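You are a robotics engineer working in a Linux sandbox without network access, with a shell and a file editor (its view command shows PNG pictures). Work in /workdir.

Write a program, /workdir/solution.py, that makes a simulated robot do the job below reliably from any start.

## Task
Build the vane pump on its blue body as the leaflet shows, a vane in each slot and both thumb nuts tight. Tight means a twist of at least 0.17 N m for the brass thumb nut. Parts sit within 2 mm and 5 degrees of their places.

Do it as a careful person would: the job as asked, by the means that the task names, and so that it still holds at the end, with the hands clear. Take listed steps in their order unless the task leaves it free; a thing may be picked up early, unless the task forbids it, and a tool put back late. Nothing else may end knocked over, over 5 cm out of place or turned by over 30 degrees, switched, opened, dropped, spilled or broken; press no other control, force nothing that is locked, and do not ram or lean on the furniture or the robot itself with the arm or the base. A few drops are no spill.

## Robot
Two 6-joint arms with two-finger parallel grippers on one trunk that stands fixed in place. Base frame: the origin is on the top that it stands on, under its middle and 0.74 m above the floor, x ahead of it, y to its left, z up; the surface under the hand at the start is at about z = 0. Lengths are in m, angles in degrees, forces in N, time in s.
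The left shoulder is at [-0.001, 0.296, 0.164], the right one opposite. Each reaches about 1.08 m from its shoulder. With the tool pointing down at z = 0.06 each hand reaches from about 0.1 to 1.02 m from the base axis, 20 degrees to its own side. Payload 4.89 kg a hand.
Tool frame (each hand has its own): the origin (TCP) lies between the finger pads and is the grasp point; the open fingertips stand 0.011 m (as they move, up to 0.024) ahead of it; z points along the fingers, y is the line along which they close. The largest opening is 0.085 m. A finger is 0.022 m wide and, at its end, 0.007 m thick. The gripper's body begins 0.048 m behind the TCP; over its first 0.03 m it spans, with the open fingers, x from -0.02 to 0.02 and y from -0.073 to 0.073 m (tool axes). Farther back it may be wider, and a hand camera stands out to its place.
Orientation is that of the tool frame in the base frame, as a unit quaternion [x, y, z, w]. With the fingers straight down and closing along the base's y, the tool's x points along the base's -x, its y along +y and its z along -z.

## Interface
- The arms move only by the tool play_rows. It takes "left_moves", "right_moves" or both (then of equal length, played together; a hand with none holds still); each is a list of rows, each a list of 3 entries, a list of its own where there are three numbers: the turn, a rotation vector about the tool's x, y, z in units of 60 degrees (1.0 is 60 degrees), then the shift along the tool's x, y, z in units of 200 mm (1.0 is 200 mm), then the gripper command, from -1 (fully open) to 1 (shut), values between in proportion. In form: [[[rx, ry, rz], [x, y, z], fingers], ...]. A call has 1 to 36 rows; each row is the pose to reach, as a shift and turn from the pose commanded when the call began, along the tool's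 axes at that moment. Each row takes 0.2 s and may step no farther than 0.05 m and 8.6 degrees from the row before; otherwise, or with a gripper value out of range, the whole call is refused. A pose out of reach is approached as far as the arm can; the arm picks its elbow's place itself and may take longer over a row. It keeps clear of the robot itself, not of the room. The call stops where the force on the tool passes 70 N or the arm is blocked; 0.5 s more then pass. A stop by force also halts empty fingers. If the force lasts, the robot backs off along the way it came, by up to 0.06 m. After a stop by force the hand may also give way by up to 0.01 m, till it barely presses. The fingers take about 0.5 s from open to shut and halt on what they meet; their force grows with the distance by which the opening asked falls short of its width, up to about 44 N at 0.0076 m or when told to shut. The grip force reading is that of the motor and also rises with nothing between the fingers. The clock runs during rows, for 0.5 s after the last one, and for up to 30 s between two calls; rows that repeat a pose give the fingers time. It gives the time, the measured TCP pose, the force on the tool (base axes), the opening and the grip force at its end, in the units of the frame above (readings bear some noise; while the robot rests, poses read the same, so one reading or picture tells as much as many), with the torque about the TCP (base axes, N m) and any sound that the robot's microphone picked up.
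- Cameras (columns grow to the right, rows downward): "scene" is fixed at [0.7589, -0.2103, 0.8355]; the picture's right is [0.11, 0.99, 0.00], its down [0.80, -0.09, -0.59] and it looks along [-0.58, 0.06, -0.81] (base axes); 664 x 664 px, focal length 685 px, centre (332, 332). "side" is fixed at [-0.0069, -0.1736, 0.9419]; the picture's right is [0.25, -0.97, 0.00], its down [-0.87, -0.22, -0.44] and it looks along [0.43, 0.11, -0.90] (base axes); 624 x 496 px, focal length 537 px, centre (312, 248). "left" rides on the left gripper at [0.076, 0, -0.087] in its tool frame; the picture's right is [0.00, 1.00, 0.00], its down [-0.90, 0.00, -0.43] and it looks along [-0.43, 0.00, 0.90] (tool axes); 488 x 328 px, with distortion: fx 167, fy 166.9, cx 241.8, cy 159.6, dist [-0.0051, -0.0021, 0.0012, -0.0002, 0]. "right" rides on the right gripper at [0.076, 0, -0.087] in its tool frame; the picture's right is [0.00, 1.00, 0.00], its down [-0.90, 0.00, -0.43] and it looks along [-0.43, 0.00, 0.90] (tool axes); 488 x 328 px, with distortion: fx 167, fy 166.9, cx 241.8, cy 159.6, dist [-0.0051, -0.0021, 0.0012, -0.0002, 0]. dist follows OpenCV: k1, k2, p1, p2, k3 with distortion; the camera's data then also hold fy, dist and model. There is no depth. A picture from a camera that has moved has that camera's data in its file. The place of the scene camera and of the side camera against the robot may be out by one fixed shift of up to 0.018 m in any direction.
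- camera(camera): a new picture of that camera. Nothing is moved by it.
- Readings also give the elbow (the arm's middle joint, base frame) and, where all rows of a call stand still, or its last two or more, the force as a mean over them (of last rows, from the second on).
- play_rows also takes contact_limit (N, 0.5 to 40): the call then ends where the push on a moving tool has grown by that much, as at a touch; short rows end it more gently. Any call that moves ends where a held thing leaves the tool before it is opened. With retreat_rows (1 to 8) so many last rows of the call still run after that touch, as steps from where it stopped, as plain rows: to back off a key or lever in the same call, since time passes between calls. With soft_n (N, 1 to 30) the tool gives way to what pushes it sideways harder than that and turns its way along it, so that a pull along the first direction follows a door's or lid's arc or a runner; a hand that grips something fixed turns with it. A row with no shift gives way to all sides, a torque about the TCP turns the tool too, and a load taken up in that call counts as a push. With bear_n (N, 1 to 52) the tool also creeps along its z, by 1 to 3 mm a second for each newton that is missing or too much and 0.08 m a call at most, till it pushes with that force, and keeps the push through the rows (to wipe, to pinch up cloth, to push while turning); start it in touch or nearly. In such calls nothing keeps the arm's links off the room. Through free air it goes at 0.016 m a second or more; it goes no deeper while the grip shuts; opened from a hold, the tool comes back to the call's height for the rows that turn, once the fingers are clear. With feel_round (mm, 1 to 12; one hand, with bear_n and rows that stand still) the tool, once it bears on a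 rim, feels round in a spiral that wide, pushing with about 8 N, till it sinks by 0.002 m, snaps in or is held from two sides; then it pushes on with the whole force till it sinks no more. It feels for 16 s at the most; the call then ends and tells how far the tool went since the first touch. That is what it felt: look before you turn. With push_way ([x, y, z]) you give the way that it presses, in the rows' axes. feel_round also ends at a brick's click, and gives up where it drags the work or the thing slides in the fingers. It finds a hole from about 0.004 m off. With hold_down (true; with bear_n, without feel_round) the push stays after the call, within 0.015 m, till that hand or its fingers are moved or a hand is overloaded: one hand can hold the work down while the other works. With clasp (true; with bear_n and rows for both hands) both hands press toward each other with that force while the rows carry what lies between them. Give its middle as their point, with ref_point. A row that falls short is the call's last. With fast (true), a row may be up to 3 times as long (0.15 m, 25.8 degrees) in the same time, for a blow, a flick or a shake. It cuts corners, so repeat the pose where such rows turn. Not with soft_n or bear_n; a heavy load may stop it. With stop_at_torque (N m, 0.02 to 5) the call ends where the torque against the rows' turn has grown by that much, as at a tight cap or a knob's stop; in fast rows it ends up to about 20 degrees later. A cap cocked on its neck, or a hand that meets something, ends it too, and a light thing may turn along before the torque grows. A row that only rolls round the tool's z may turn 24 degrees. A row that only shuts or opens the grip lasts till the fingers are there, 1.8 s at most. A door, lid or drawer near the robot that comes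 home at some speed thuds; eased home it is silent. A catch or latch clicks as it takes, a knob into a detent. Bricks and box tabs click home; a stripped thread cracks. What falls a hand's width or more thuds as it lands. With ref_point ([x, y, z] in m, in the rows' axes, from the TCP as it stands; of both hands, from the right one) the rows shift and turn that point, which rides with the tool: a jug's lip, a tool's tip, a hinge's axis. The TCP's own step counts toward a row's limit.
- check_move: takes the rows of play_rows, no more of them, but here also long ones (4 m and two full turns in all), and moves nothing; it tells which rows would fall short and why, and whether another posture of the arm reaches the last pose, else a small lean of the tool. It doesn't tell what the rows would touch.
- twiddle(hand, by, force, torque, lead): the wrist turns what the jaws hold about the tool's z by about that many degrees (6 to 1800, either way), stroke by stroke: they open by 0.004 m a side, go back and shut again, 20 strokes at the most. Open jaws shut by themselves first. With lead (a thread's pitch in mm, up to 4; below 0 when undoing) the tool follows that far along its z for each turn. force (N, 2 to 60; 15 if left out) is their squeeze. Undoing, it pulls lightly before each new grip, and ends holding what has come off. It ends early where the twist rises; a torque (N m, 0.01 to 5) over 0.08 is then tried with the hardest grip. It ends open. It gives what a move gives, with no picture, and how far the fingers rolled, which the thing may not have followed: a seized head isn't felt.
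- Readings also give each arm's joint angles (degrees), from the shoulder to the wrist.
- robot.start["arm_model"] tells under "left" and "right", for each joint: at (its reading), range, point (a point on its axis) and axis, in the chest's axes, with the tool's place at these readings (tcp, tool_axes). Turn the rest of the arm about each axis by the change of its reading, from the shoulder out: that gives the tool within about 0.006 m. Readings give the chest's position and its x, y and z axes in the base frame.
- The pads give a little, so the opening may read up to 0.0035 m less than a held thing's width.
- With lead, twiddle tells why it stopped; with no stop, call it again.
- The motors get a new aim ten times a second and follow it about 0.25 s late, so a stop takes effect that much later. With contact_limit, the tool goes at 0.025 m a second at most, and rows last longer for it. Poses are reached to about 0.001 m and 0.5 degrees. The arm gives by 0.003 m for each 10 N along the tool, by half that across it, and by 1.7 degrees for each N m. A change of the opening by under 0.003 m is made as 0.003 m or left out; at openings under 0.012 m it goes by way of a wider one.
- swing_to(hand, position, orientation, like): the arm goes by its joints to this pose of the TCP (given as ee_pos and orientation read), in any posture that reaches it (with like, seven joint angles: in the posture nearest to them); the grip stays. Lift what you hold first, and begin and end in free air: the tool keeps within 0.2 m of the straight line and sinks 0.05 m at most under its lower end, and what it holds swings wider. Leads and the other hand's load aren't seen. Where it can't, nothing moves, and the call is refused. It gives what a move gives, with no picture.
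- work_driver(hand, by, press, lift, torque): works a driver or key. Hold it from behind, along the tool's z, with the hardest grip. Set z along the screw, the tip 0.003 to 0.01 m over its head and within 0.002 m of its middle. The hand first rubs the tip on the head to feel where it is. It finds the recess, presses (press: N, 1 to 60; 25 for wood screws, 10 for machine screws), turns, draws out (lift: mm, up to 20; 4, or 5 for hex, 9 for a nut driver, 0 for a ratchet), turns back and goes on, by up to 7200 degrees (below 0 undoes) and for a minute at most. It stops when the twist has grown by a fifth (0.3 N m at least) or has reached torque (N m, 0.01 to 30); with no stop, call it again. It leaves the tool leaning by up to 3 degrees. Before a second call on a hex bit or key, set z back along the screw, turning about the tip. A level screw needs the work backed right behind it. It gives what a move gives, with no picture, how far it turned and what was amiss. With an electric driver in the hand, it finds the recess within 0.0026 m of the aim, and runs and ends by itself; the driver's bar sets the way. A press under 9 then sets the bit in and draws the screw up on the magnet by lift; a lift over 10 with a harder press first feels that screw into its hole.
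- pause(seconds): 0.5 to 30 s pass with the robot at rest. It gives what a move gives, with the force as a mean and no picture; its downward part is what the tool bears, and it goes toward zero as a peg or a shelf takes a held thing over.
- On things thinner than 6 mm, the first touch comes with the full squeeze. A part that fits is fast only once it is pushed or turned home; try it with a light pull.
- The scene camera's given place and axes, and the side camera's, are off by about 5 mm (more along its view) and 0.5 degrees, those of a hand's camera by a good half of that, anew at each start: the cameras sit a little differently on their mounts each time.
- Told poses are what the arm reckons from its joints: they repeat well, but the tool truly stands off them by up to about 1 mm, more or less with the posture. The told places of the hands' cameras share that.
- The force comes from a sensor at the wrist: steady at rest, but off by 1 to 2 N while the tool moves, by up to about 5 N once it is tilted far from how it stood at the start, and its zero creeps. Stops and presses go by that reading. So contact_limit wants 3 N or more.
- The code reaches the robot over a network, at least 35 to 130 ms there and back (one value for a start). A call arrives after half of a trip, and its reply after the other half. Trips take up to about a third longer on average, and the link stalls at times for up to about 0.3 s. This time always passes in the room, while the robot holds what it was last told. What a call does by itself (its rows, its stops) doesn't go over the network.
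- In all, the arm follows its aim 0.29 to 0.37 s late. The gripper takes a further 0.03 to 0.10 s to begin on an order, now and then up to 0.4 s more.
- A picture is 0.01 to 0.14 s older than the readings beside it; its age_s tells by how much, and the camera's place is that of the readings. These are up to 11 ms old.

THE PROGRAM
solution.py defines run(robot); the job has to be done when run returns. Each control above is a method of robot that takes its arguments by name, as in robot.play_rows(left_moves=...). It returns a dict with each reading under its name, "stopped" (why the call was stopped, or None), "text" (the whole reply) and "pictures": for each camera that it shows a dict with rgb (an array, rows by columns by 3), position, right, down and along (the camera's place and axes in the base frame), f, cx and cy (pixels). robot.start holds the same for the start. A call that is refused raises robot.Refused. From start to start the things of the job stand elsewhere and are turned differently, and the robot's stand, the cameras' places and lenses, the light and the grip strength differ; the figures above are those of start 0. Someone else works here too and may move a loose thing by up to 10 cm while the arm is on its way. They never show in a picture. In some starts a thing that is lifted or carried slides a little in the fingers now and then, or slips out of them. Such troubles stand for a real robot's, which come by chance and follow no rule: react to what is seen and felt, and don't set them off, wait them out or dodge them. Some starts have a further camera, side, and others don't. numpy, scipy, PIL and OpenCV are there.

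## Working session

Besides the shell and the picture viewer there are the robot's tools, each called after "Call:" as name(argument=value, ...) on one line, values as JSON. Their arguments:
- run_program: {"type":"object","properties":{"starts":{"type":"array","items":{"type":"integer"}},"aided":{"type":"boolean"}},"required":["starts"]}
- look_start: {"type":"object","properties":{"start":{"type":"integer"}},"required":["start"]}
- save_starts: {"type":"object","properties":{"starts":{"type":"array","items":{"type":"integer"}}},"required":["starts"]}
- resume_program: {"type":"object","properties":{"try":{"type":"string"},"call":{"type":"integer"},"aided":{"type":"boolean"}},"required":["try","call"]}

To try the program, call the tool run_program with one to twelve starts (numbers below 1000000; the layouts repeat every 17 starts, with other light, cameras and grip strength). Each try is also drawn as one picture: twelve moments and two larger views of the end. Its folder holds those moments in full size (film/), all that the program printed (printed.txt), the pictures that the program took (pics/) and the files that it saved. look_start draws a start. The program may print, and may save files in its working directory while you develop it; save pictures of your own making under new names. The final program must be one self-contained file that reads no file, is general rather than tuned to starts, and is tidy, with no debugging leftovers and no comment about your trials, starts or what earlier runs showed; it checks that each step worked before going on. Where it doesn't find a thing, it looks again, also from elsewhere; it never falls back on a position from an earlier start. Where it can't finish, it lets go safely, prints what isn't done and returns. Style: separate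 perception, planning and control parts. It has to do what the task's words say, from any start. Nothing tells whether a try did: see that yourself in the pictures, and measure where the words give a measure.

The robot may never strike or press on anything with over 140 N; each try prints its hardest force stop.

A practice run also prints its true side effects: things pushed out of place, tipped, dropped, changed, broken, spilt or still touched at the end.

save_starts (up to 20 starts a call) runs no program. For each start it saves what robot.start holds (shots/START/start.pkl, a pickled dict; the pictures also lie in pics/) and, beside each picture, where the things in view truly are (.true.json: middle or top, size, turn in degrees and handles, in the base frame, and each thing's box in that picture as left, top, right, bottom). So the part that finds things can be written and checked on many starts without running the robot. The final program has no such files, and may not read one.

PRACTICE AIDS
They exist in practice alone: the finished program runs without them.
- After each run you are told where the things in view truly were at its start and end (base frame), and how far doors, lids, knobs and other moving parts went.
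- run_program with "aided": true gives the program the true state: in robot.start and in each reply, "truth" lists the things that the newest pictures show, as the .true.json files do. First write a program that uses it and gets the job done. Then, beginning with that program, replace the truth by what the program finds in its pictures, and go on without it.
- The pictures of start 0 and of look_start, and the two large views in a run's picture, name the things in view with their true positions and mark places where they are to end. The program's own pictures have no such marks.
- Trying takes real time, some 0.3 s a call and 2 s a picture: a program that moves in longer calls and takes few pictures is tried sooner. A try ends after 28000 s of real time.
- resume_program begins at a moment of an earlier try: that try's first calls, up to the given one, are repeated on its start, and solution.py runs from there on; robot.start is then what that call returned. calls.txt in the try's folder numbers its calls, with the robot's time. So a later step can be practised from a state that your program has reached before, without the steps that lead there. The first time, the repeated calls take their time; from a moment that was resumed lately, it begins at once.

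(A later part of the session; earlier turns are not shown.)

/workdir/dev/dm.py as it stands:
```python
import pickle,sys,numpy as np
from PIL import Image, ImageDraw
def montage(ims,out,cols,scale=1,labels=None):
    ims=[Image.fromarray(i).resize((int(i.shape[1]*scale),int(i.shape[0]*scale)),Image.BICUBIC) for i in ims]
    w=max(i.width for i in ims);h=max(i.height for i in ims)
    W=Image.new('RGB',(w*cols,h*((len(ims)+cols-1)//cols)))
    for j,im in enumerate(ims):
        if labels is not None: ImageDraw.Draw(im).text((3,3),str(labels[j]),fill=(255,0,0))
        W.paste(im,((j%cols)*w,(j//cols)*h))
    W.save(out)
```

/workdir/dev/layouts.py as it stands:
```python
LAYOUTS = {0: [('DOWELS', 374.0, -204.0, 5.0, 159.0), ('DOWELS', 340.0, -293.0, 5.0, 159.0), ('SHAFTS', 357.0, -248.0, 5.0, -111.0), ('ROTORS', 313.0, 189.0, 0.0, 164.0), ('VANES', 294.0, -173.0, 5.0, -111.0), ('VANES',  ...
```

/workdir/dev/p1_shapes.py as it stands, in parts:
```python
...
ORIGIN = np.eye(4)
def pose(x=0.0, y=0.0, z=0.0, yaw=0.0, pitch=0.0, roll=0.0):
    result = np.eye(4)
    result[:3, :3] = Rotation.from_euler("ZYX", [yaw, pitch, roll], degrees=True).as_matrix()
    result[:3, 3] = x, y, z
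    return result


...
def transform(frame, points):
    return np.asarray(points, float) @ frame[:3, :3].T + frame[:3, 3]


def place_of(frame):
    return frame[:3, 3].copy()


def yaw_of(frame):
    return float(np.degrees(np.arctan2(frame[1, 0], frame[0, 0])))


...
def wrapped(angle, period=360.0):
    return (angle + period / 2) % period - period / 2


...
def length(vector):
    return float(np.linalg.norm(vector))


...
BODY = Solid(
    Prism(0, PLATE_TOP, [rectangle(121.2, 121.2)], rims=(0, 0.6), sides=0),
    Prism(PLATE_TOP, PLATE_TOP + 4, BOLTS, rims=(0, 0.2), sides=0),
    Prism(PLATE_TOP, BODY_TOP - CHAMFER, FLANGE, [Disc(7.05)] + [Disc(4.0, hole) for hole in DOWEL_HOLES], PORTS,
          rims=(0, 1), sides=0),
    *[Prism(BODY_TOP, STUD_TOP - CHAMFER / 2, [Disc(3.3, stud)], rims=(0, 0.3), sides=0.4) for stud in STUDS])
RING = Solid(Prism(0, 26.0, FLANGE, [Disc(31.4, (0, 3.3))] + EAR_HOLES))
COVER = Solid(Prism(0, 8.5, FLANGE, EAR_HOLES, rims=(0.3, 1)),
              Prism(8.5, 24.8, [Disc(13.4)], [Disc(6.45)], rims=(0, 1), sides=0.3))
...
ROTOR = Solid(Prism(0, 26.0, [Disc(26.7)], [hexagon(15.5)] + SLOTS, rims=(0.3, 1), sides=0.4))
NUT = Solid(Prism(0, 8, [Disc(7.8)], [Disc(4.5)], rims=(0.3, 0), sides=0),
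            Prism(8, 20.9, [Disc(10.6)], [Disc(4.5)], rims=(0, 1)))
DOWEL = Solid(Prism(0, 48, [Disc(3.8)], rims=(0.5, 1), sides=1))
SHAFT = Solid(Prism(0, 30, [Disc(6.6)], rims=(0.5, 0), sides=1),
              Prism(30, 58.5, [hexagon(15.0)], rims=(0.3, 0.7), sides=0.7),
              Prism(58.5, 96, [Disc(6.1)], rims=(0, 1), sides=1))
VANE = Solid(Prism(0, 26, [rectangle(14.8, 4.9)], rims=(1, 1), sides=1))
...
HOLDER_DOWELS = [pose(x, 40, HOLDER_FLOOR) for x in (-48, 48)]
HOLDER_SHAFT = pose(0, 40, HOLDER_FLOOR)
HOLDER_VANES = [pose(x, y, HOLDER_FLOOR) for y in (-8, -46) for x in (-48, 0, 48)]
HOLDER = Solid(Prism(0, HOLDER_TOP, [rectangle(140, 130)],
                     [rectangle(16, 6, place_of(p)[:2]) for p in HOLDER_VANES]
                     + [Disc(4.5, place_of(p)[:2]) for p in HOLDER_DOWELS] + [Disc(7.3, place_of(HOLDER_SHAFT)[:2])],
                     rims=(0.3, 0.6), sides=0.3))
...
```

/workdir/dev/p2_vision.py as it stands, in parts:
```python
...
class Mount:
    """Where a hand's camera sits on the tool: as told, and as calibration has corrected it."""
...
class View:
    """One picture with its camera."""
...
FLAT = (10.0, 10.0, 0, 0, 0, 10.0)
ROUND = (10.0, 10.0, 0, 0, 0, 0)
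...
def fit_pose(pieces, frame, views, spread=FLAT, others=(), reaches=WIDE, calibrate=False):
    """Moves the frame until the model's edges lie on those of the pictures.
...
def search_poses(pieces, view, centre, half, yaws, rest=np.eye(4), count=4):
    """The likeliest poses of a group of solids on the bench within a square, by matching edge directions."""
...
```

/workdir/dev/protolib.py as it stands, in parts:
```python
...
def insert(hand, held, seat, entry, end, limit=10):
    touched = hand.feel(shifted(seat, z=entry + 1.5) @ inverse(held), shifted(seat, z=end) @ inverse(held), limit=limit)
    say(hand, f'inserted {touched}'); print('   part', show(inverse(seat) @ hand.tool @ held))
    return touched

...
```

Call:
run_program(starts=[9,10,11,12,13,14,15,16], aided=true)

```text
start 9: the program ran to its end; ended at 122 s after 76 calls; force stops 0; side effects: none; picture: runs/020_start9/film.png
truly, at the start (base frame, m): pump dowel middle [0.266, -0.173, 0.029], turned 179.0 degrees; pump dowel middle [0.265, -0.269, 0.029], turned 179.0 degrees; hex drive shaft middle [0.266, -0.221, 0.053], turned -91.0 degrees; slotted rotor middle [0.226, 0.138, 0.013], turned -118.0 degrees; carbon vane middle [0.18, -0.172, 0.018], turned -91.0 degrees; carbon vane middle [0.18, -0.22, 0.018], turned -91.0 degrees; carbon vane middle [0.179, -0.268, 0.018], turned -91.0 degrees; carbon vane middle [0.218, -0.173, 0.018], turned -91.0 degrees; carbon vane middle [0.218, -0.221, 0.018], turned -91.0 degrees; carbon vane middle [0.217, -0.269, 0.018], turned -91.0 degrees; black cam ring middle [0.1, 0.117, 0.013], turned -12.0 degrees; pump cover middle [0.111, 0.285, 0.013], turned -63.0 degrees; brass thumb nut middle [0.346, -0.047, 0.011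], turned 158.0 degrees; brass thumb nut middle [0.16, -0.008, 0.011], turned -107.0 degrees; vane pump leaflet middle [0.551, -0.046, 0.133], turned -98.0 degrees; change gear leaflet middle [0.539, -0.635, 0.133], turned -90.0 degrees
truly, at the end (base frame, m): pump dowel middle [0.266, -0.173, 0.029], turned 179.0 degrees; pump dowel middle [0.265, -0.269, 0.029], turned 179.0 degrees; hex drive shaft middle [0.266, -0.221, 0.053], turned -91.0 degrees; slotted rotor middle [0.226, 0.138, 0.013], turned -118.0 degrees; carbon vane middle [0.18, -0.172, 0.018], turned -91.0 degrees; carbon vane middle [0.18, -0.22, 0.018], turned -91.0 degrees; carbon vane middle [0.179, -0.268, 0.018], turned -91.0 degrees; carbon vane middle [0.218, -0.173, 0.018], turned -91.0 degrees; carbon vane middle [0.218, -0.221, 0.018], turned -91.0 degrees; carbon vane middle [0.217, -0.269, 0.018], turned -91.0 degrees; black cam ring middle [0.1, 0.117, 0.013], turned -12.0 degrees; pump cover middle [0.111, 0.285, 0.013], turned -63.0 degrees; brass thumb nut middle [0.346, -0.047, 0.011], turned 158.0 degrees; brass thumb nut middle [0.16, -0.008, 0.011], turned -107.0 degrees

start 10: the program ran to its end; ended at 130 s after 76 calls; force stops 0; side effects: none; picture: runs/020_start10/film.png
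truly, at the start (base frame, m): pump dowel middle [0.214, -0.191, 0.029], turned -154.0 degrees; pump dowel middle [0.256, -0.278, 0.029], turned -154.0 degrees; hex drive shaft middle [0.235, -0.234, 0.053], turned -64.0 degrees; slotted rotor middle [0.377, -0.002, 0.013], turned -155.0 degrees; carbon vane middle [0.137, -0.228, 0.018], turned -64.0 degrees; carbon vane middle [0.158, -0.272, 0.018], turned -64.0 degrees; carbon vane middle [0.178, -0.315, 0.018], turned -64.0 degrees; carbon vane middle [0.171, -0.212, 0.018], turned -64.0 degrees; carbon vane middle [0.192, -0.255, 0.018], turned -64.0 degrees; carbon vane middle [0.213, -0.298, 0.018], turned -64.0 degrees; black cam ring middle [0.18, 0.117, 0.013], turned 64.0 degrees; pump cover middle [0.355, 0.245, 0.013], turned 94.0 degrees; brass thumb nut middle [0.388, -0.151, 0.011], turned -51.0 degrees; brass thumb nut middle [0.329, -0.116, 0.011], turned 126.0 degrees; red spacing collar middle [0.255, -0.845, 0.006], turned -50.0 degrees; change gear leaflet middle [0.539, -0.685, 0.133], turned -90.0 degrees
truly, at the end (base frame, m): pump dowel middle [0.214, -0.191, 0.029], turned -154.0 degrees; pump dowel middle [0.256, -0.278, 0.029], turned -154.0 degrees; hex drive shaft middle [0.235, -0.234, 0.053], turned -64.0 degrees; slotted rotor middle [0.377, -0.002, 0.013], turned -155.0 degrees; carbon vane middle [0.137, -0.228, 0.018], turned -64.0 degrees; carbon vane middle [0.158, -0.272, 0.018], turned -64.0 degrees; carbon vane middle [0.178, -0.315, 0.018], turned -64.0 degrees; carbon vane middle [0.171, -0.212, 0.018], turned -64.0 degrees; carbon vane middle [0.192, -0.255, 0.018], turned -64.0 degrees; carbon vane middle [0.213, -0.298, 0.018], turned -64.0 degrees; black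 cam ring middle [0.18, 0.117, 0.013], turned 64.0 degrees; pump cover middle [0.355, 0.245, 0.013], turned 94.0 degrees; brass thumb nut middle [0.388, -0.151, 0.011], turned -51.0 degrees; brass thumb nut middle [0.329, -0.116, 0.011], turned 126.0 degrees

start 11: the program ran to its end; ended at 116 s after 74 calls; force stops 0; side effects: none; picture: runs/020_start11/film.png
truly, at the start (base frame, m): pump dowel middle [0.283, -0.087, 0.029], turned 151.0 degrees; pump dowel middle [0.237, -0.171, 0.029], turned 151.0 degrees; hex drive shaft middle [0.26, -0.129, 0.053], turned -119.0 degrees; slotted rotor middle [0.367, 0.142, 0.013], turned -156.0 degrees; carbon vane middle [0.208, -0.045, 0.018], turned -119.0 degrees; carbon vane middle [0.185, -0.087, 0.018], turned -119.0 degrees; carbon vane middle [0.162, -0.129, 0.018], turned -119.0 degrees; carbon vane middle [0.241, -0.064, 0.018], turned -119.0 degrees; carbon vane middle [0.218, -0.106, 0.018], turned -119.0 degrees; carbon vane middle [0.195, -0.148, 0.018], turned -119.0 degrees; black cam ring middle [0.119, 0.168, 0.013], turned 132.0 degrees; pump cover middle [0.352, 0.403, 0.013], turned 62.0 degrees; brass thumb nut middle [0.44, -0.049, 0.011], turned 157.0 degrees; brass thumb nut middle [0.485, -0.11, 0.011], turned 158.0 degrees; vane pump leaflet middle [0.603, 0.184, 0.133], turned -91.0 degrees; bright steel gear middle [0.35, -0.34, 0.006], turned -91.0 degrees
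truly, at the end (base frame, m): pump dowel middle [0.283, -0.087, 0.029], turned 151.0 degrees; pump dowel middle [0.237, -0.171, 0.029], turned 151.0 degrees; hex drive shaft middle [0.26, -0.129, 0.053], turned -119.0 degrees; slotted rotor middle [0.367, 0.142, 0.013], turned -156.0 degrees; carbon vane middle [0.208, -0.045, 0.018], turned -119.0 degrees; carbon vane middle [0.185, -0.087, 0.018], turned -119.0 degrees; carbon vane middle [0.162, -0.129, 0.018], turned -119.0 degrees; carbon vane middle [0.241, -0.064, 0.018], turned -119.0 degrees; carbon vane middle [0.218, -0.106, 0.018], turned -119.0 degrees; carbon vane middle [0.195, -0.148, 0.018], turned -119.0 degrees; black cam ring middle [0.119, 0.168, 0.013], turned 132.0 degrees; pump cover middle [0.352, 0.403, 0.013], turned 62.0 degrees; brass thumb nut middle [0.44, -0.049, 0.011], turned 157.0 degrees; brass thumb nut middle [0.485, -0.11, 0.011], turned 158.0 degrees

start 12: the program ran to its end; ended at 116 s after 75 calls; force stops 0; side effects: none; picture: runs/020_start12/film.png
truly, at the start (base frame, m): pump dowel middle [0.214, -0.06, 0.029], turned -178.0 degrees; hex drive shaft middle [0.216, -0.108, 0.053], turned -88.0 degrees; slotted rotor middle [0.375, 0.147, 0.013], turned -158.0 degrees; carbon vane middle [0.128, -0.063, 0.018], turned -88.0 degrees; carbon vane middle [0.13, -0.111, 0.018], turned -88.0 degrees; carbon vane middle [0.132, -0.159, 0.018], turned -88.0 degrees; carbon vane middle [0.166, -0.062, 0.018], turned -88.0 degrees; carbon vane middle [0.168, -0.11, 0.018], turned -88.0 degrees; carbon vane middle [0.17, -0.158, 0.018], turned -88.0 degrees; black cam ring middle [0.3, 0.321, 0.013], turned 160.0 degrees; pump cover middle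 [0.126, 0.11, 0.013], turned -177.0 degrees; brass thumb nut middle [0.338, -0.141, 0.011], turned 41.0 degrees; brass thumb nut middle [0.401, -0.222, 0.011], turned -46.0 degrees; vane pump leaflet middle [0.591, -0.065, 0.133], turned -98.0 degrees; bright steel gear middle [0.35, -0.34, 0.006], turned -91.0 degrees; brown fiber gear middle [0.35, -0.43, 0.006], turned -88.0 degrees
truly, at the end (base frame, m): pump dowel middle [0.214, -0.06, 0.029], turned -178.0 degrees; pump dowel middle [0.218, -0.156, 0.029], turned -178.0 degrees; hex drive shaft middle [0.216, -0.108, 0.053], turned -88.0 degrees; slotted rotor middle [0.375, 0.147, 0.013], turned -158.0 degrees; carbon vane middle [0.128, -0.063, 0.018], turned -88.0 degrees; carbon vane middle [0.13, -0.111, 0.018], turned -88.0 degrees; carbon vane middle [0.132, -0.159, 0.018], turned -88.0 degrees; carbon vane middle [0.166, -0.062, 0.018], turned -88.0 degrees; carbon vane middle [0.168, -0.11, 0.018], turned -88.0 degrees; carbon vane middle [0.17, -0.158, 0.018], turned -88.0 degrees; black cam ring middle [0.3, 0.321, 0.013], turned 160.0 degrees; pump cover middle [0.126, 0.11, 0.013], turned -177.0 degrees; brass thumb nut middle [0.338, -0.141, 0.011], turned 41.0 degrees; brass thumb nut middle [0.401, -0.222, 0.011], turned -46.0 degrees

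start 13: the program ran to its end; ended at 121 s after 76 calls; force stops 0; side effects: none; picture: runs/020_start13/film.png
truly, at the start (base frame, m): pump dowel middle [0.444, -0.144, 0.029], turned 178.0 degrees; pump dowel middle [0.44, -0.24, 0.029], turned 178.0 degrees; hex drive shaft middle [0.442, -0.192, 0.053], turned -92.0 degrees; slotted rotor middle [0.396, 0.091, 0.013], turned 159.0 degrees; carbon vane middle [0.358, -0.14, 0.018], turned -92.0 degrees; carbon vane middle [0.356, -0.188, 0.018], turned -92.0 degrees; carbon vane middle [0.354, -0.236, 0.018], turned -92.0 degrees; carbon vane middle [0.396, -0.142, 0.018], turned -92.0 degrees; carbon vane middle [0.394, -0.19, 0.018], turned -92.0 degrees; carbon vane middle [0.392, -0.238, 0.018], turned -92.0 degrees; black cam ring middle [0.219, 0.064, 0.013], turned 7.0 degrees; pump cover middle [0.345, 0.212, 0.013], turned 88.0 degrees; brass thumb nut middle [0.195, -0.155, 0.011], turned -24.0 degrees; brass thumb nut middle [0.456, 0.006, 0.011], turned 34.0 degrees; vane pump leaflet middle [0.609, 0.01, 0.133], turned -83.0 degrees; vane holder middle [0.402, -0.19, 0.007], turned -92.0 degrees
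truly, at the end (base frame, m): pump dowel middle [0.444, -0.144, 0.029], turned 178.0 degrees; pump dowel middle [0.44, -0.24, 0.029], turned 178.0 degrees; hex drive shaft middle [0.442, -0.192, 0.053], turned -92.0 degrees; slotted rotor middle [0.396, 0.091, 0.013], turned 159.0 degrees; carbon vane middle [0.358, -0.14, 0.018], turned -92.0 degrees; carbon vane middle [0.356, -0.188, 0.018], turned -92.0 degrees; carbon vane middle [0.354, -0.236, 0.018], turned -92.0 degrees; carbon vane middle [0.396, -0.142, 0.018], turned -92.0 degrees; carbon vane middle [0.394, -0.19, 0.018], turned -92.0 degrees; carbon vane middle [0.392, -0.238, 0.018], turned -92.0 degrees; black cam ring middle [0.219, 0.064, 0.013], turned 7.0 degrees; pump cover middle [0.345, 0.212, 0.013], turned 88.0 degrees; brass thumb nut middle [0.195, -0.155, 0.011], turned -24.0 degrees; brass thumb nut middle [0.456, 0.006, 0.011], turned 34.0 degrees

start 14: the program ran to its end; ended at 125 s after 76 calls; force stops 0; side effects: none; picture: runs/020_start14/film.png
truly, at the start (base frame, m): pump dowel middle [0.251, -0.205, 0.029], turned -160.0 degrees; pump dowel middle [0.285, -0.295, 0.029], turned -160.0 degrees; hex drive shaft middle [0.268, -0.25, 0.053], turned -70.0 degrees; slotted rotor middle [0.085, 0.27, 0.013], turned -143.0 degrees; carbon vane middle [0.17, -0.235, 0.018], turned -70.0 degrees; carbon vane middle [0.187, -0.28, 0.018], turned -70.0 degrees; carbon vane middle [0.204, -0.325, 0.018], turned -70.0 degrees; carbon vane middle [0.206, -0.222, 0.018], turned -70.0 degrees; carbon vane middle [0.223, -0.267, 0.018], turned -70.0 degrees; carbon vane middle [0.24, -0.312, 0.018], turned -70.0 degrees; black cam ring middle [0.367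, 0.307, 0.013], turned -48.0 degrees; pump cover middle [0.2, 0.105, 0.013], turned 103.0 degrees; brass thumb nut middle [0.174, -0.104, 0.011], turned 20.0 degrees; brass thumb nut middle [0.384, -0.302, 0.011], turned -62.0 degrees; vane pump leaflet middle [0.564, -0.012, 0.133], turned -75.0 degrees; change gear leaflet middle [0.589, -0.685, 0.133], turned -90.0 degrees
truly, at the end (base frame, m): pump dowel middle [0.251, -0.205, 0.029], turned -160.0 degrees; pump dowel middle [0.285, -0.295, 0.029], turned -160.0 degrees; hex drive shaft middle [0.268, -0.25, 0.053], turned -70.0 degrees; slotted rotor middle [0.085, 0.27, 0.013], turned -143.0 degrees; carbon vane middle [0.17, -0.235, 0.018], turned -70.0 degrees; carbon vane middle [0.187, -0.28, 0.018], turned -70.0 degrees; carbon vane middle [0.204, -0.325, 0.018], turned -70.0 degrees; carbon vane middle [0.206, -0.222, 0.018], turned -70.0 degrees; carbon vane middle [0.223, -0.267, 0.018], turned -70.0 degrees; carbon vane middle [0.24, -0.312, 0.018], turned -70.0 degrees; black cam ring middle [0.367, 0.307, 0.013], turned -48.0 degrees; pump cover middle [0.2, 0.105, 0.013], turned 103.0 degrees; brass thumb nut middle [0.174, -0.104, 0.011], turned 20.0 degrees; brass thumb nut middle [0.384, -0.302, 0.011], turned -62.0 degrees

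start 15: the program ran to its end; ended at 120 s after 75 calls; force stops 0; side effects: none; picture: runs/020_start15/film.png
truly, at the start (base frame, m): pump dowel middle [0.258, -0.112, 0.029], turned 168.0 degrees; pump dowel middle [0.237, -0.205, 0.029], turned 168.0 degrees; hex drive shaft middle [0.248, -0.159, 0.053], turned -102.0 degrees; slotted rotor middle [0.105, 0.121, 0.013], turned 10.0 degrees; carbon vane middle [0.174, -0.093, 0.018], turned -102.0 degrees; carbon vane middle [0.164, -0.14, 0.018], turned -102.0 degrees; carbon vane middle [0.153, -0.187, 0.018], turned -102.0 degrees; carbon vane middle [0.211, -0.101, 0.018], turned -102.0 degrees; carbon vane middle [0.201, -0.148, 0.018], turned -102.0 degrees; carbon vane middle [0.19, -0.195, 0.018], turned -102.0 degrees; black cam ring middle [0.146, 0.273, 0.013], turned 56.0 degrees; pump cover middle [0.365, 0.167, 0.013], turned -131.0 degrees; brass thumb nut middle [0.45, -0.063, 0.011], turned -67.0 degrees; brass thumb nut middle [0.377, 0.057, 0.011], turned -78.0 degrees; vane pump leaflet middle [0.61, 0.088, 0.133], turned -94.0 degrees; change gear leaflet middle [0.589, -0.585, 0.133], turned -90.0 degrees
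truly, at the end (base frame, m): pump dowel middle [0.258, -0.112, 0.029], turned 168.0 degrees; pump dowel middle [0.237, -0.205, 0.029], turned 168.0 degrees; hex drive shaft middle [0.248, -0.159, 0.053], turned -102.0 degrees; slotted rotor middle [0.105, 0.121, 0.013], turned 10.0 degrees; carbon vane middle [0.174, -0.093, 0.018], turned -102.0 degrees; carbon vane middle [0.164, -0.14, 0.018], turned -102.0 degrees; carbon vane middle [0.153, -0.187, 0.018], turned -102.0 degrees; carbon vane middle [0.211, -0.101, 0.018], turned -102.0 degrees; carbon vane middle [0.201, -0.148, 0.018], turned -102.0 degrees; carbon vane middle [0.19, -0.195, 0.018], turned -102.0 degrees; black cam ring middle [0.146, 0.273, 0.013], turned 56.0 degrees; pump cover middle [0.365, 0.167, 0.013], turned -131.0 degrees; brass thumb nut middle [0.45, -0.063, 0.011], turned -67.0 degrees; brass thumb nut middle [0.377, 0.057, 0.011], turned -78.0 degrees

start 16: the program ran to its end; ended at 123 s after 75 calls; force stops 0; side effects: none; picture: runs/020_start16/film.png
truly, at the start (base frame, m): hex drive shaft middle [0.247, -0.141, 0.053], turned -112.0 degrees; slotted rotor middle [0.211, 0.142, 0.013], turned -134.0 degrees; black cam ring middle [0.266, 0.352, 0.013], turned 103.0 degrees; pump cover middle [0.4, 0.155, 0.013], turned -101.0 degrees; brass thumb nut middle [0.375, 0.012, 0.011], turned -134.0 degrees; brass thumb nut middle [0.401, -0.199, 0.011], turned 21.0 degrees; vane pump leaflet middle [0.597, 0.052, 0.133], turned -91.0 degrees; change gear leaflet middle [0.588, -0.585, 0.133], turned -90.0 degrees; bright steel gear middle [0.35, -0.34, 0.006], turned -91.0 degrees; brown fiber gear middle [0.35, -0.43, 0.006], turned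 -88.0 degrees
truly, at the end (base frame, m): pump dowel middle [0.265, -0.096, 0.029], turned 158.0 degrees; pump dowel middle [0.229, -0.185, 0.029], turned 158.0 degrees; hex drive shaft middle [0.247, -0.141, 0.053], turned -112.0 degrees; slotted rotor middle [0.211, 0.142, 0.013], turned -134.0 degrees; carbon vane middle [0.185, -0.064, 0.018], turned -112.0 degrees; carbon vane middle [0.167, -0.108, 0.018], turned -112.0 degrees; carbon vane middle [0.149, -0.153, 0.018], turned -112.0 degrees; carbon vane middle [0.22, -0.078, 0.018], turned -112.0 degrees; carbon vane middle [0.202, -0.123, 0.018], turned -112.0 degrees; carbon vane middle [0.184, -0.167, 0.018], turned -112.0 degrees; black cam ring middle [0.266, 0.352, 0.013], turned 103.0 degrees; pump cover middle [0.4, 0.155, 0.013], turned -101.0 degrees; brass thumb nut middle [0.375, 0.012, 0.011], turned -134.0 degrees; brass thumb nut middle [0.401, -0.199, 0.011], turned 21.0 degrees
```

```bash
cd /workdir && cat > dev/data.py <<'EOF'
import sys, pickle, glob, cv2, numpy as np
sys.path.insert(0, '/workdir/dev')
def load(run):
    L = pickle.load(open(f'/workdir/runs/{run}/log.pkl', 'rb'))
    for e in L:
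        if e['pic']['rgb'].ndim < 3: e['pic']['rgb'] = cv2.imdecode(e['pic']['rgb'], 1)
    return L
SURVEY = {0: '018_start0', **{s: f'019_start{s}' for s in range(1, 9)}, **{s: f'020_start{s}' for s in range(9, 17)}}
EOF
python - <<'EOF'
import sys; sys.path.insert(0,'dev')
from data import *
from dm import montage
ims=[[e for e in load(SURVEY[s]) if e['side']=='scene'][0]['pic']['rgb'] for s in range(17)]
print([i.shape for i in ims])
ims=[cv2.resize(i,(400,int(400*i.shape[0]/i.shape[1])),interpolation=cv2.INTER_AREA) for i in ims]
montage(ims,'pics/scenes.png',5,1,list(range(17)))
EOF
```

```text
[(664, 664, 3), (664, 664, 3), (664, 664, 3), (664, 664, 3), (664, 664, 3), (664, 664, 3), (664, 664, 3), (664, 664, 3), (664, 664, 3), (664, 664, 3), (664, 664, 3), (664, 664, 3), (664, 664, 3), (664, 664, 3), (664, 664, 3), (664, 664, 3), (664, 664, 3)]
```

View /workdir/pics/scenes.png

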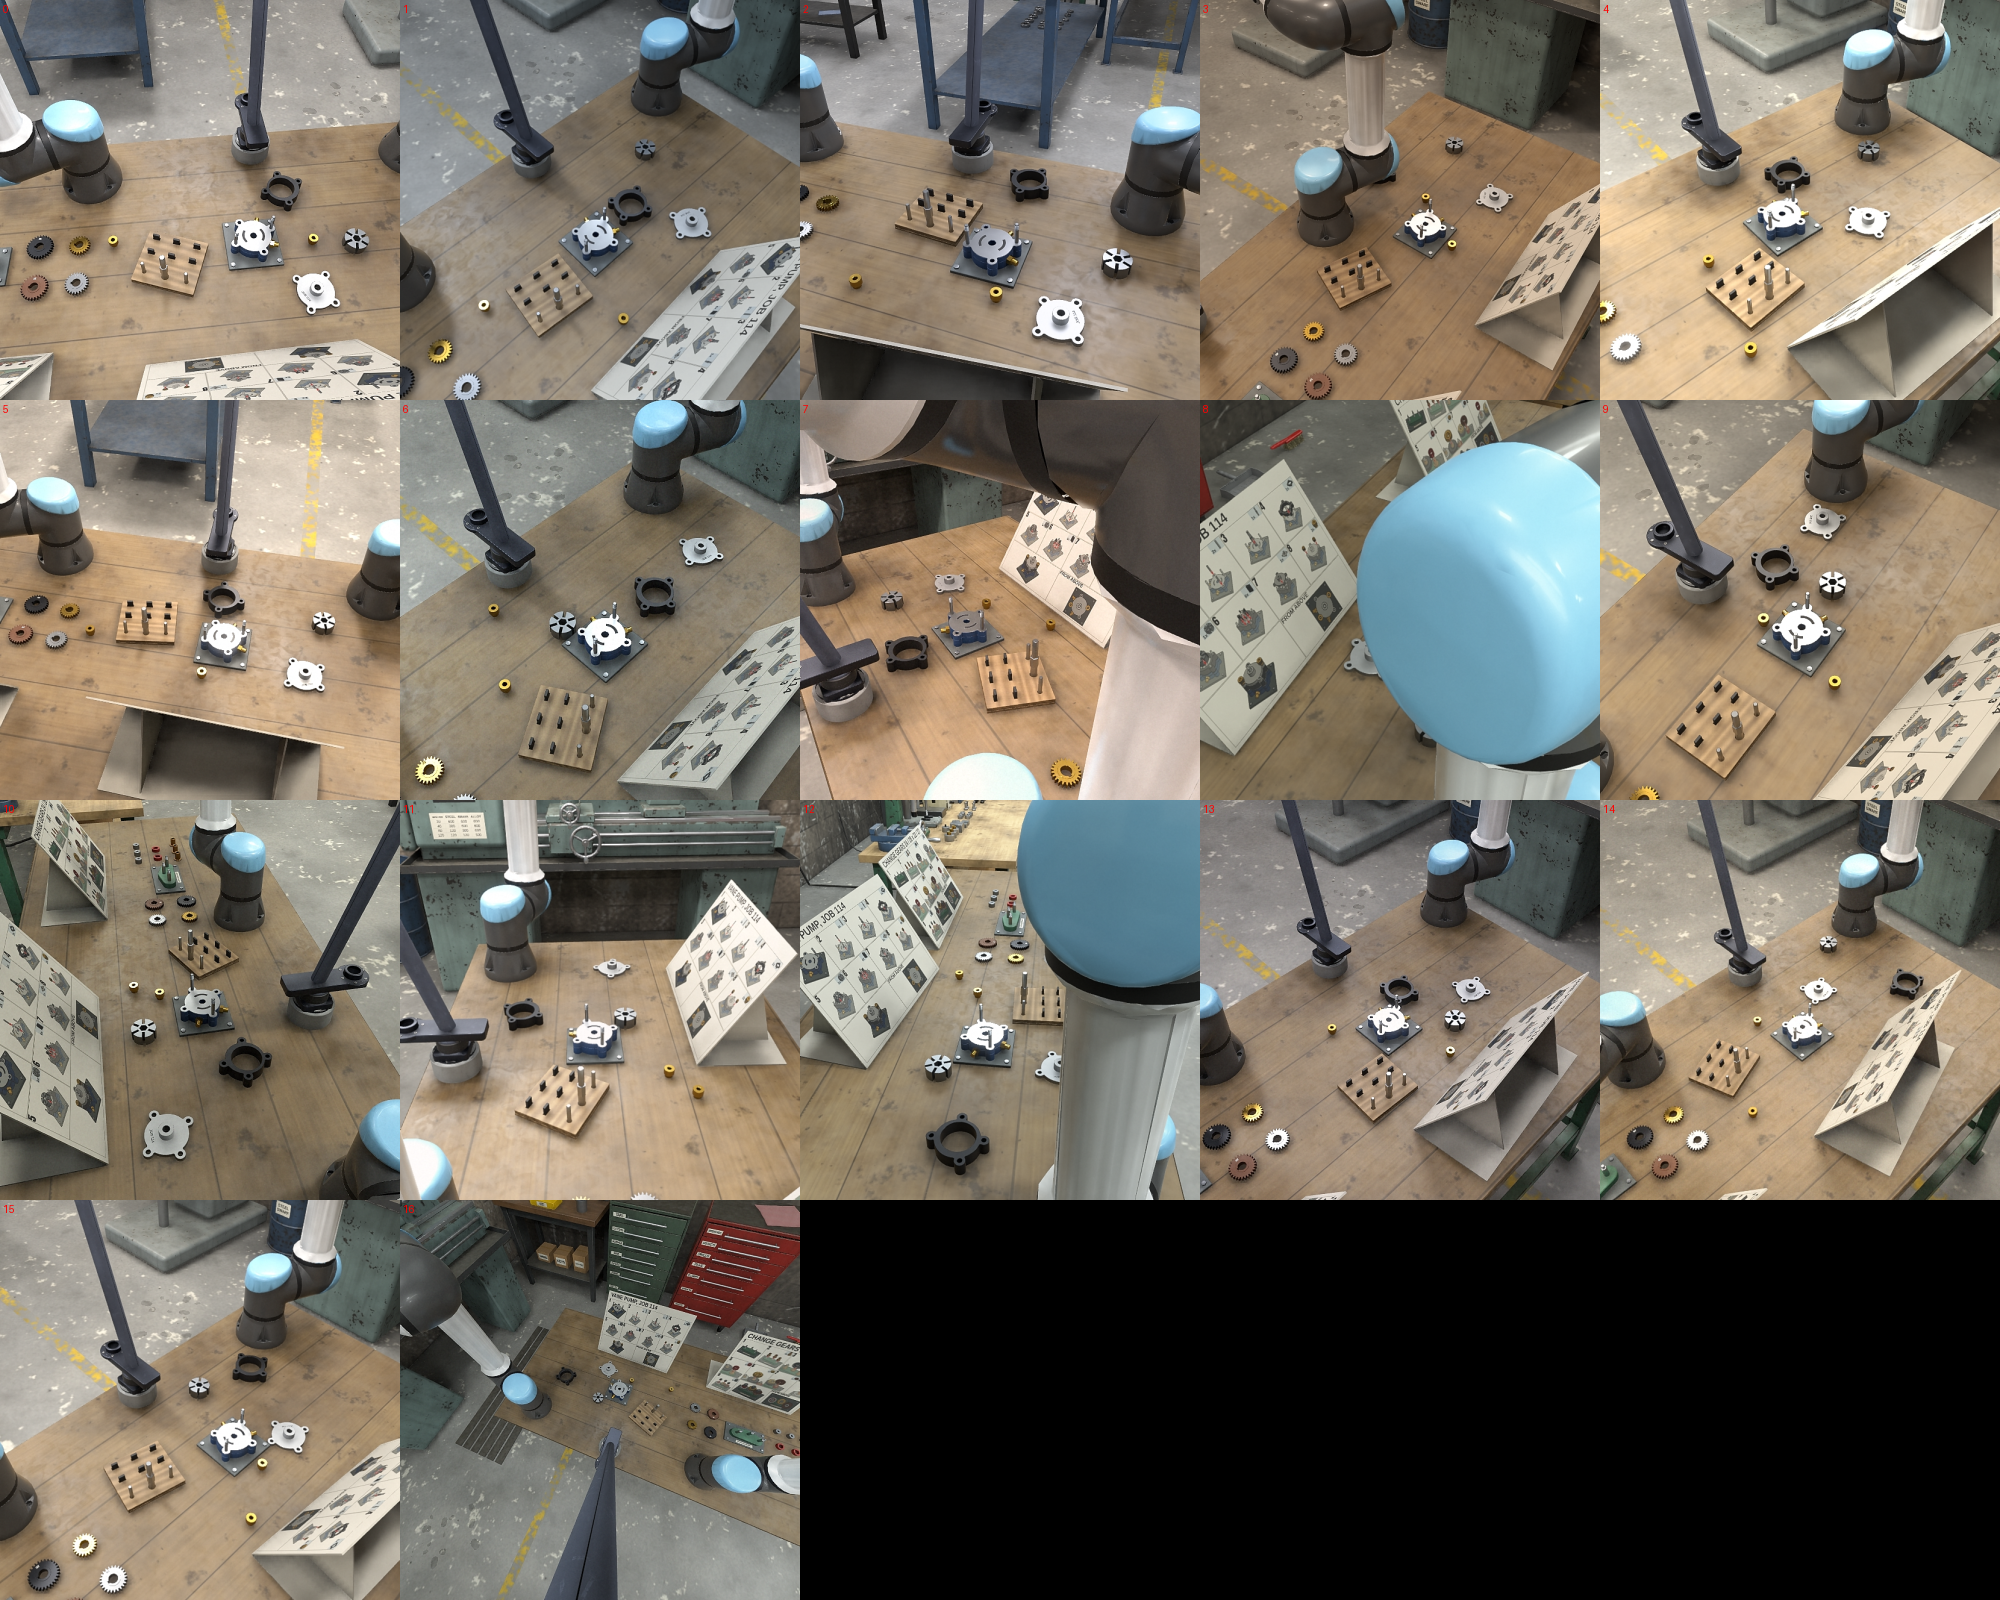

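```bash
cd /workdir && cat dev/p1_shapes.py dev/p2_vision.py > dev/lib.py && cat > dev/t2.py <<'EOF'
import sys, time
from data import *
from lib import *
from layouts import LAYOUTS
KIT=[(HOLDER,ORIGIN),(SHAFT,HOLDER_SHAFT)]+[(DOWEL,p) for p in HOLDER_DOWELS]+[(VANE,p) for p in HOLDER_VANES]
K={'BODY':([(BODY,ORIGIN)],range(0,360,6),FLAT),'KIT':(KIT,range(0,360,4),FLAT),'RINGS':([(RING,ORIGIN)],range(0,360,6),FLAT),'COVERS':([(COVER,ORIGIN)],range(0,360,6),FLAT),
   'ROTORS':([(ROTOR,ORIGIN)],range(0,60,8),FLAT),'NUTS':([(NUT,ORIGIN)],[0],ROUND)}
def truths(s,k):
    if k=='KIT': return [pose(x,y,0,w)@pose(0,-40) for n,x,y,z,w in LAYOUTS[s] if n=='SHAFTS']
    return [pose(x,y,0,w)@(pose(0,-2.75) if k in('RINGS','COVERS') else ORIGIN) for n,x,y,z,w in LAYOUTS[s] if n==k]
if __name__=='__main__':
  for s in map(int,sys.argv[1:]):
    L=[e for e in load(SURVEY[s])[3:] if e['side']=='left']
    m=Mount()
    views=[View(e['pic'],m,e['opening']) for e in L]
    res={}
    for k,(pieces,yaws,spread) in K.items():
        t=time.time(); c=[]
        for i,v in enumerate(views):
            centre=transform(v.tool,[50,0,0])[:2]
            for sc,p in search_poses(pieces,v,centre,260,yaws,count=3):
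                c.append((sc,i,p))
        t1=time.time()-t
        c.sort(key=lambda a:-a[0]); out=[]
        for sc,i,p in c[:12]:
            f=fit_pose(pieces,p,[views[i]],spread)
            T=truths(s,k)
            d=min([length((place_of(f.pose)-place_of(q))[:2]) for q in T]) if T else -1
            dy=wrapped(yaw_of(f.pose)-yaw_of(T[0]),60 if k=='ROTORS' else 360) if T and k!='NUTS' else yaw_of(f.pose)
            out.append((sc,f.score,f.seen,d,dy,i,f.pose))
        res[k]=out
        print(s,k,f'{t1:.1f}s {time.time()-t-t1:.1f}s',' | '.join(f"{a:.2f} {b:.2f} d{d:.0f} w{dy:.0f}" for a,b,n,d,dy,i,p in out[:7]),flush=True)
    pickle.dump(res,open(f'/tmp/surv{s}.pkl','wb'))
EOF
cd dev; (OMP_NUM_THREADS=1 python t2.py 0 1 > /tmp/a.txt & OMP_NUM_THREADS=1 python t2.py 3 6 > /tmp/b.txt; wait); cat /tmp/a.txt /tmp/b.txt
```

```text
0 BODY 3.4s 0.2s 0.55 0.62 d-1 w-90 | 0.54 0.62 d-1 w-90 | 0.52 0.63 d-1 w-90 | 0.23 0.19 d-1 w-161 | 0.23 0.22 d-1 w-86 | 0.22 0.26 d-1 w166 | 0.21 0.27 d-1 w108
0 KIT 8.0s 0.9s 0.37 0.61 d2 w0 | 0.28 0.59 d2 w0 | 0.26 0.40 d55 w-180 | 0.23 0.29 d47 w-0 | 0.23 0.62 d3 w0 | 0.22 0.56 d4 w0 | 0.21 0.34 d816 w111
0 RINGS 1.1s 0.2s 0.58 0.78 d4 w1 | 0.39 0.26 d261 w-138 | 0.35 0.36 d259 w-138 | 0.32 0.77 d5 w0 | 0.32 0.26 d187 w-144 | 0.30 0.22 d577 w30 | 0.27 0.25 d20 w-103
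0 COVERS 1.8s 0.2s 0.59 0.60 d0 w-0 | 0.48 0.72 d1 w-0 | 0.33 0.35 d278 w-43 | 0.28 0.25 d183 w-113 | 0.23 0.26 d160 w-12 | 0.22 0.20 d598 w-136 | 0.22 0.74 d2 w0
0 ROTORS 0.4s 0.2s 0.53 0.76 d2 w1 | 0.24 0.36 d713 w-21 | 0.20 0.27 d194 w-9 | 0.19 0.36 d712 w-23 | 0.19 0.23 d717 w-3 | 0.17 0.25 d238 w-25 | 0.16 0.25 d224 w10
0 NUTS 0.2s 0.1s 0.76 0.35 d78 w0 | 0.73 0.39 d121 w0 | 0.73 0.83 d2 w0 | 0.70 0.89 d3 w0 | 0.69 0.90 d2 w0 | 0.67 0.41 d186 w0 | 0.66 0.89 d4 w0
1 BODY 3.5s 0.2s 0.64 0.78 d-1 w-90 | 0.61 0.77 d-1 w-90 | 0.59 0.77 d-1 w-90 | 0.28 0.26 d-1 w-7 | 0.26 0.23 d-1 w-86 | 0.25 0.21 d-1 w-64 | 0.23 0.23 d-1 w-84
1 KIT 7.7s 0.8s 0.46 0.68 d6 w-0 | 0.37 0.75 d7 w-0 | 0.34 0.44 d60 w-180 | 0.29 0.72 d7 w-0 | 0.27 0.55 d60 w180 | 0.23 0.45 d44 w-0 | 0.23 0.35 d785 w96
1 RINGS 1.1s 0.2s 0.56 0.81 d6 w-0 | 0.51 0.76 d7 w-0 | 0.45 0.32 d135 w-1 | 0.42 0.34 d150 w-18 | 0.35 0.27 d127 w-86 | 0.33 0.20 d598 w126 | 0.31 0.34 d146 w-20
1 COVERS 1.6s 0.2s 0.65 0.80 d6 w-1 | 0.52 0.81 d6 w-0 | 0.36 0.37 d160 w17 | 0.31 0.25 d239 w78 | 0.27 0.25 d239 w12 | 0.25 0.29 d242 w-77 | 0.24 0.25 d691 w84
1 ROTORS 0.3s 0.2s 0.64 0.88 d7 w-0 | 0.44 0.87 d5 w-0 | 0.24 0.38 d758 w-20 | 0.20 0.31 d241 w-20 | 0.20 0.25 d773 w15 | 0.19 0.28 d264 w-12 | 0.19 0.27 d266 w3
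1 NUTS 0.2s 0.1s 0.83 0.93 d5 w0 | 0.81 0.90 d5 w0 | 0.81 0.94 d5 w0 | 0.80 0.39 d150 w0 | 0.73 0.86 d6 w0 | 0.69 0.36 d110 w0 | 0.67 0.89 d7 w0
3 BODY 3.6s 0.2s 0.63 0.81 d-1 w-90 | 0.60 0.73 d-1 w-90 | 0.59 0.77 d-1 w-90 | 0.26 0.23 d-1 w64 | 0.23 0.26 d-1 w65 | 0.22 0.30 d-1 w29 | 0.21 0.21 d-1 w29
3 KIT 8.5s 0.9s 0.42 0.75 d1 w-0 | 0.30 0.47 d54 w180 | 0.22 0.38 d38 w-0 | 0.19 0.25 d628 w23 | 0.17 0.30 d393 w23 | 0.16 0.27 d389 w-166 | 0.16 0.20 d608 w23
3 RINGS 1.2s 0.2s 0.64 0.85 d3 w-1 | 0.64 0.87 d3 w-1 | 0.42 0.31 d340 w-132 | 0.36 0.28 d258 w-155 | 0.33 0.80 d4 w-1 | 0.32 0.36 d337 w-132 | 0.31 0.36 d341 w-130
3 COVERS 1.8s 0.2s 0.69 0.80 d3 w0 | 0.53 0.78 d2 w0 | 0.47 0.75 d3 w-0 | 0.36 0.34 d210 w160 | 0.32 0.26 d228 w163 | 0.31 0.35 d349 w130 | 0.26 0.26 d353 w-39
3 ROTORS 0.4s 0.2s 0.67 0.87 d2 w-0 | 0.22 0.30 d819 w-27 | 0.21 0.27 d1213 w-28 | 0.20 0.27 d825 w-6 | 0.19 0.25 d937 w-6 | 0.18 0.23 d339 w9 | 0.18 0.24 d1177 w-15
3 NUTS 0.2s 0.1s 0.85 0.77 d904 w0 | 0.84 0.89 d3 w0 | 0.84 0.68 d787 w0 | 0.83 0.81 d844 w0 | 0.83 0.73 d844 w0 | 0.83 0.71 d784 w0 | 0.81 0.95 d2 w0
6 BODY 3.5s 0.2s 0.64 0.80 d-1 w-90 | 0.54 0.75 d-1 w-90 | 0.49 0.70 d-1 w-90 | 0.25 0.30 d-1 w-21 | 0.23 0.20 d-1 w-73 | 0.23 0.23 d-1 w-96 | 0.22 0.25 d-1 w-129
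6 KIT 7.8s 0.9s 0.40 0.59 d5 w-0 | 0.30 0.41 d59 w-180 | 0.29 0.66 d5 w-0 | 0.24 0.59 d4 w-0 | 0.24 0.39 d58 w180 | 0.22 0.30 d45 w-1 | 0.21 0.25 d804 w-122
6 RINGS 1.1s 0.2s 0.54 0.77 d5 w-0 | 0.41 0.33 d173 w-68 | 0.40 0.39 d182 w98 | 0.29 0.23 d629 w-141 | 0.29 0.70 d6 w-0 | 0.27 0.25 d162 w-69 | 0.26 0.28 d167 w-69
6 COVERS 1.6s 0.2s 0.64 0.81 d6 w-0 | 0.33 0.32 d189 w-99 | 0.32 0.77 d6 w0 | 0.32 0.30 d362 w98 | 0.25 0.31 d325 w-132 | 0.24 0.28 d360 w36 | 0.24 0.28 d500 w-109
6 ROTORS 0.3s 0.2s 0.63 0.87 d5 w-0 | 0.55 0.80 d5 w-0 | 0.33 0.78 d4 w-0 | 0.23 0.35 d451 w19 | 0.22 0.30 d452 w3 | 0.20 0.27 d106 w-18 | 0.19 0.24 d560 w3
6 NUTS 0.2s 0.1s 0.81 0.90 d5 w0 | 0.81 0.89 d5 w0 | 0.80 0.92 d6 w0 | 0.78 0.39 d224 w0 | 0.78 0.88 d4 w0 | 0.73 0.44 d193 w0 | 0.71 0.44 d192 w0
```

```bash
cd /workdir/dev; sed -i 's/for sc,i,p in c\[:12\]:/for sc,i,p in c[:12 if k!="NUTS" else 99]:/; s/yaws,count=3)/yaws,count=3 if k!="NUTS" else 8)/' t2.py; (OMP_NUM_THREADS=1 python t2.py 0 1 2 3 4 5 6 7 8 > /tmp/a.txt & OMP_NUM_THREADS=1 python t2.py 9 10 11 12 13 14 15 16 > /tmp/b.txt; wait); python - <<'EOF'
import pickle,numpy as np
from lib import *
from t2 import truths
for s in range(17):
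    r=pickle.load(open(f'/tmp/surv{s}.pkl','rb'))
    body=max(r['BODY'],key=lambda o:o[1]); b=place_of(body[6])
    line=f"{s:2d} body {b[:2].round()} w{yaw_of(body[6]):.0f} {body[1]:.2f}/{max([o[1] for o in r['BODY'] if length(place_of(o[6])-b)>15]):.2f}"
    for k in ('KIT','RINGS','COVERS','ROTORS','NUTS'):
        line+=f" {k[:3]} "
        for T in truths(s,k):
            good=[o[1] for o in r[k] if length((place_of(o[6])-place_of(T))[:2])<12 and (abs(o[4])<4 or k=='NUTS')]
            line+=f"{max(good+[0]):.2f}x{len(good)}@{length(place_of(T)-b):.0f} "
        bad=[(round(o[1],2),round(length(place_of(o[6])-b))) for o in r[k] if o[3]>12]
        near=[x for x in bad if x[1]<560]
        line+=f"/{max(near+[(0,0)])}"
    print(line)
EOF
```

```text
 0 body [288. -47.] w-90 0.63/0.39 KIT 0.62x4@189 /(0.4, 169) RIN 0.78x3@169 /(0.36, 175) COV 0.74x3@176 /(0.43, 176) ROT 0.76x1@238 /(0.36, 478) NUT 0.90x2@142 0.89x4@316 /(0.63, 49)
 1 body [285. -42.] w-90 0.78/0.34 KIT 0.75x3@165 /(0.55, 156) RIN 0.81x2@124 /(0.34, 237) COV 0.81x2@233 /(0.37, 123) ROT 0.88x2@300 /(0.38, 474) NUT 0.93x4@283 0.94x2@201 /(0.68, 49)
 2 body [290. 157.] w-90 0.85/0.31 KIT 0.75x2@164 /(0.44, 190) RIN 0.88x2@231 /(0.37, 182) COV 0.83x1@186 /(0.39, 249) ROT 0.91x2@230 /(0.39, 474) NUT 0.95x1@101 0.92x2@255 /(0.7, 46)
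 3 body [291. 557.] w-90 0.81/0.30 KIT 0.76x2@234 /(0.47, 231) RIN 0.87x3@261 /(0.36, 234) COV 0.80x3@232 /(0.35, 277) ROT 0.87x1@357 /(0.3, 482) NUT 0.95x4@118 0.95x3@83 /(0.68, 48)
 4 body [241.   8.] w-90 0.75/0.26 KIT 0.65x3@175 /(0.4, 155) RIN 0.68x2@158 /(0.31, 188) COV 0.75x2@182 /(0.34, 162) ROT 0.78x1@319 /(0.34, 492) NUT 0.81x3@183 0.81x2@312 /(0.61, 41)
 5 body [288.  60.] w-90 0.77/0.28 KIT 0.67x3@203 /(0.4, 222) RIN 0.77x2@139 /(0.34, 195) COV 0.77x2@197 /(0.27, 172) ROT 0.76x2@250 /(0.35, 475) NUT 0.91x3@105 0.83x4@329 /(0.65, 48)
 6 body [288.   1.] w-90 0.80/0.30 KIT 0.66x3@191 /(0.41, 211) RIN 0.77x2@164 /(0.39, 346) COV 0.81x2@340 /(0.33, 7) ROT 0.87x3@91 /(0.35, 476) NUT 0.90x3@208 0.92x3@241 /(0.67, 44)
 7 body [286.  57.] w-90 0.78/0.25 KIT 0.67x3@184 /(0.47, 167) RIN 0.75x3@138 /(0.27, 122) COV 0.76x2@226 /(0.36, 154) ROT 0.79x2@226 /(0.35, 476) NUT 0.91x2@118 0.84x2@199 /(0.64, 47)
 8 body [291. 158.] w-90 0.80/0.30 KIT 0.67x3@215 /(0.45, 193) RIN 0.83x2@183 /(0.35, 135) COV 0.78x1@141 /(0.37, 556) ROT 0.89x2@131 /(0.35, 475) NUT 0.90x3@346 0.91x2@254 /(0.69, 46)
 9 body [237.  10.] w-91 0.68/0.27 KIT 0.49x3@231 /(0.3, 184) RIN 0.49x2@172 /(0.43, 11) COV 0.60x2@302 /(0.47, 180) ROT 0.77x2@128 /(0.38, 478) NUT 0.92x3@123 0.84x2@79 /(0.64, 39)
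10 body [239. -45.] w-90 0.73/0.24 KIT 0.63x2@210 /(0.41, 248) RIN 0.67x2@170 /(0.32, 315) COV 0.77x2@314 /(0.3, 164) ROT 0.85x3@145 /(0.32, 477) NUT 0.88x3@183 0.84x3@115 /(0.65, 41)
11 body [286.  53.] w-89 0.75/0.33 KIT 0.68x3@173 /(0.35, 175) RIN 0.66x2@202 /(0.33, 3) COV 0.70x2@356 /(0.39, 212) ROT 0.87x2@121 /(0.37, 469) NUT 0.91x2@185 0.86x2@257 /(0.66, 47)
12 body [287.  57.] w-90 0.69/0.33 KIT 0.65x2@200 /(0.41, 236) RIN 0.69x1@267 /(0.35, 167) COV 0.75x2@170 /(0.34, 267) ROT 0.87x2@126 /(0.38, 473) NUT 0.95x3@205 0.91x2@302 /(0.72, 306)
13 body [292. -34.] w-90 0.75/0.27 KIT 0.59x2@192 /(0.41, 158) RIN 0.65x2@120 /(0.33, 12) COV 0.72x2@252 /(0.36, 122) ROT 0.85x2@163 /(0.36, 476) NUT 0.91x2@155 0.88x2@169 /(0.63, 44)
14 body [291. -37.] w-90 0.70/0.27 KIT 0.53x3@235 /(0.34, 267) RIN 0.66x2@350 /(0.36, 12) COV 0.64x2@167 /(0.34, 348) ROT 0.70x2@369 /(0.34, 475) NUT 0.87x2@135 0.87x4@281 /(0.63, 46)
15 body [288.  53.] w-90 0.69/0.27 KIT 0.50x2@218 /(0.22, 236) RIN 0.52x2@260 /(0.31, 3) COV 0.66x2@138 /(0.32, 262) ROT 0.73x2@195 /(0.36, 485) NUT 0.82x2@199 0.88x2@89 /(0.67, 187)
16 body [286.  54.] w-90 0.67/0.28 KIT 0.62x2@196 /(0.34, 245) RIN 0.55x1@299 /(0.3, 493) COV 0.71x2@150 /(0.28, 14) ROT 0.76x2@115 /(0.35, 477) NUT 0.90x3@98 0.85x2@278 /(0.64, 47)
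```

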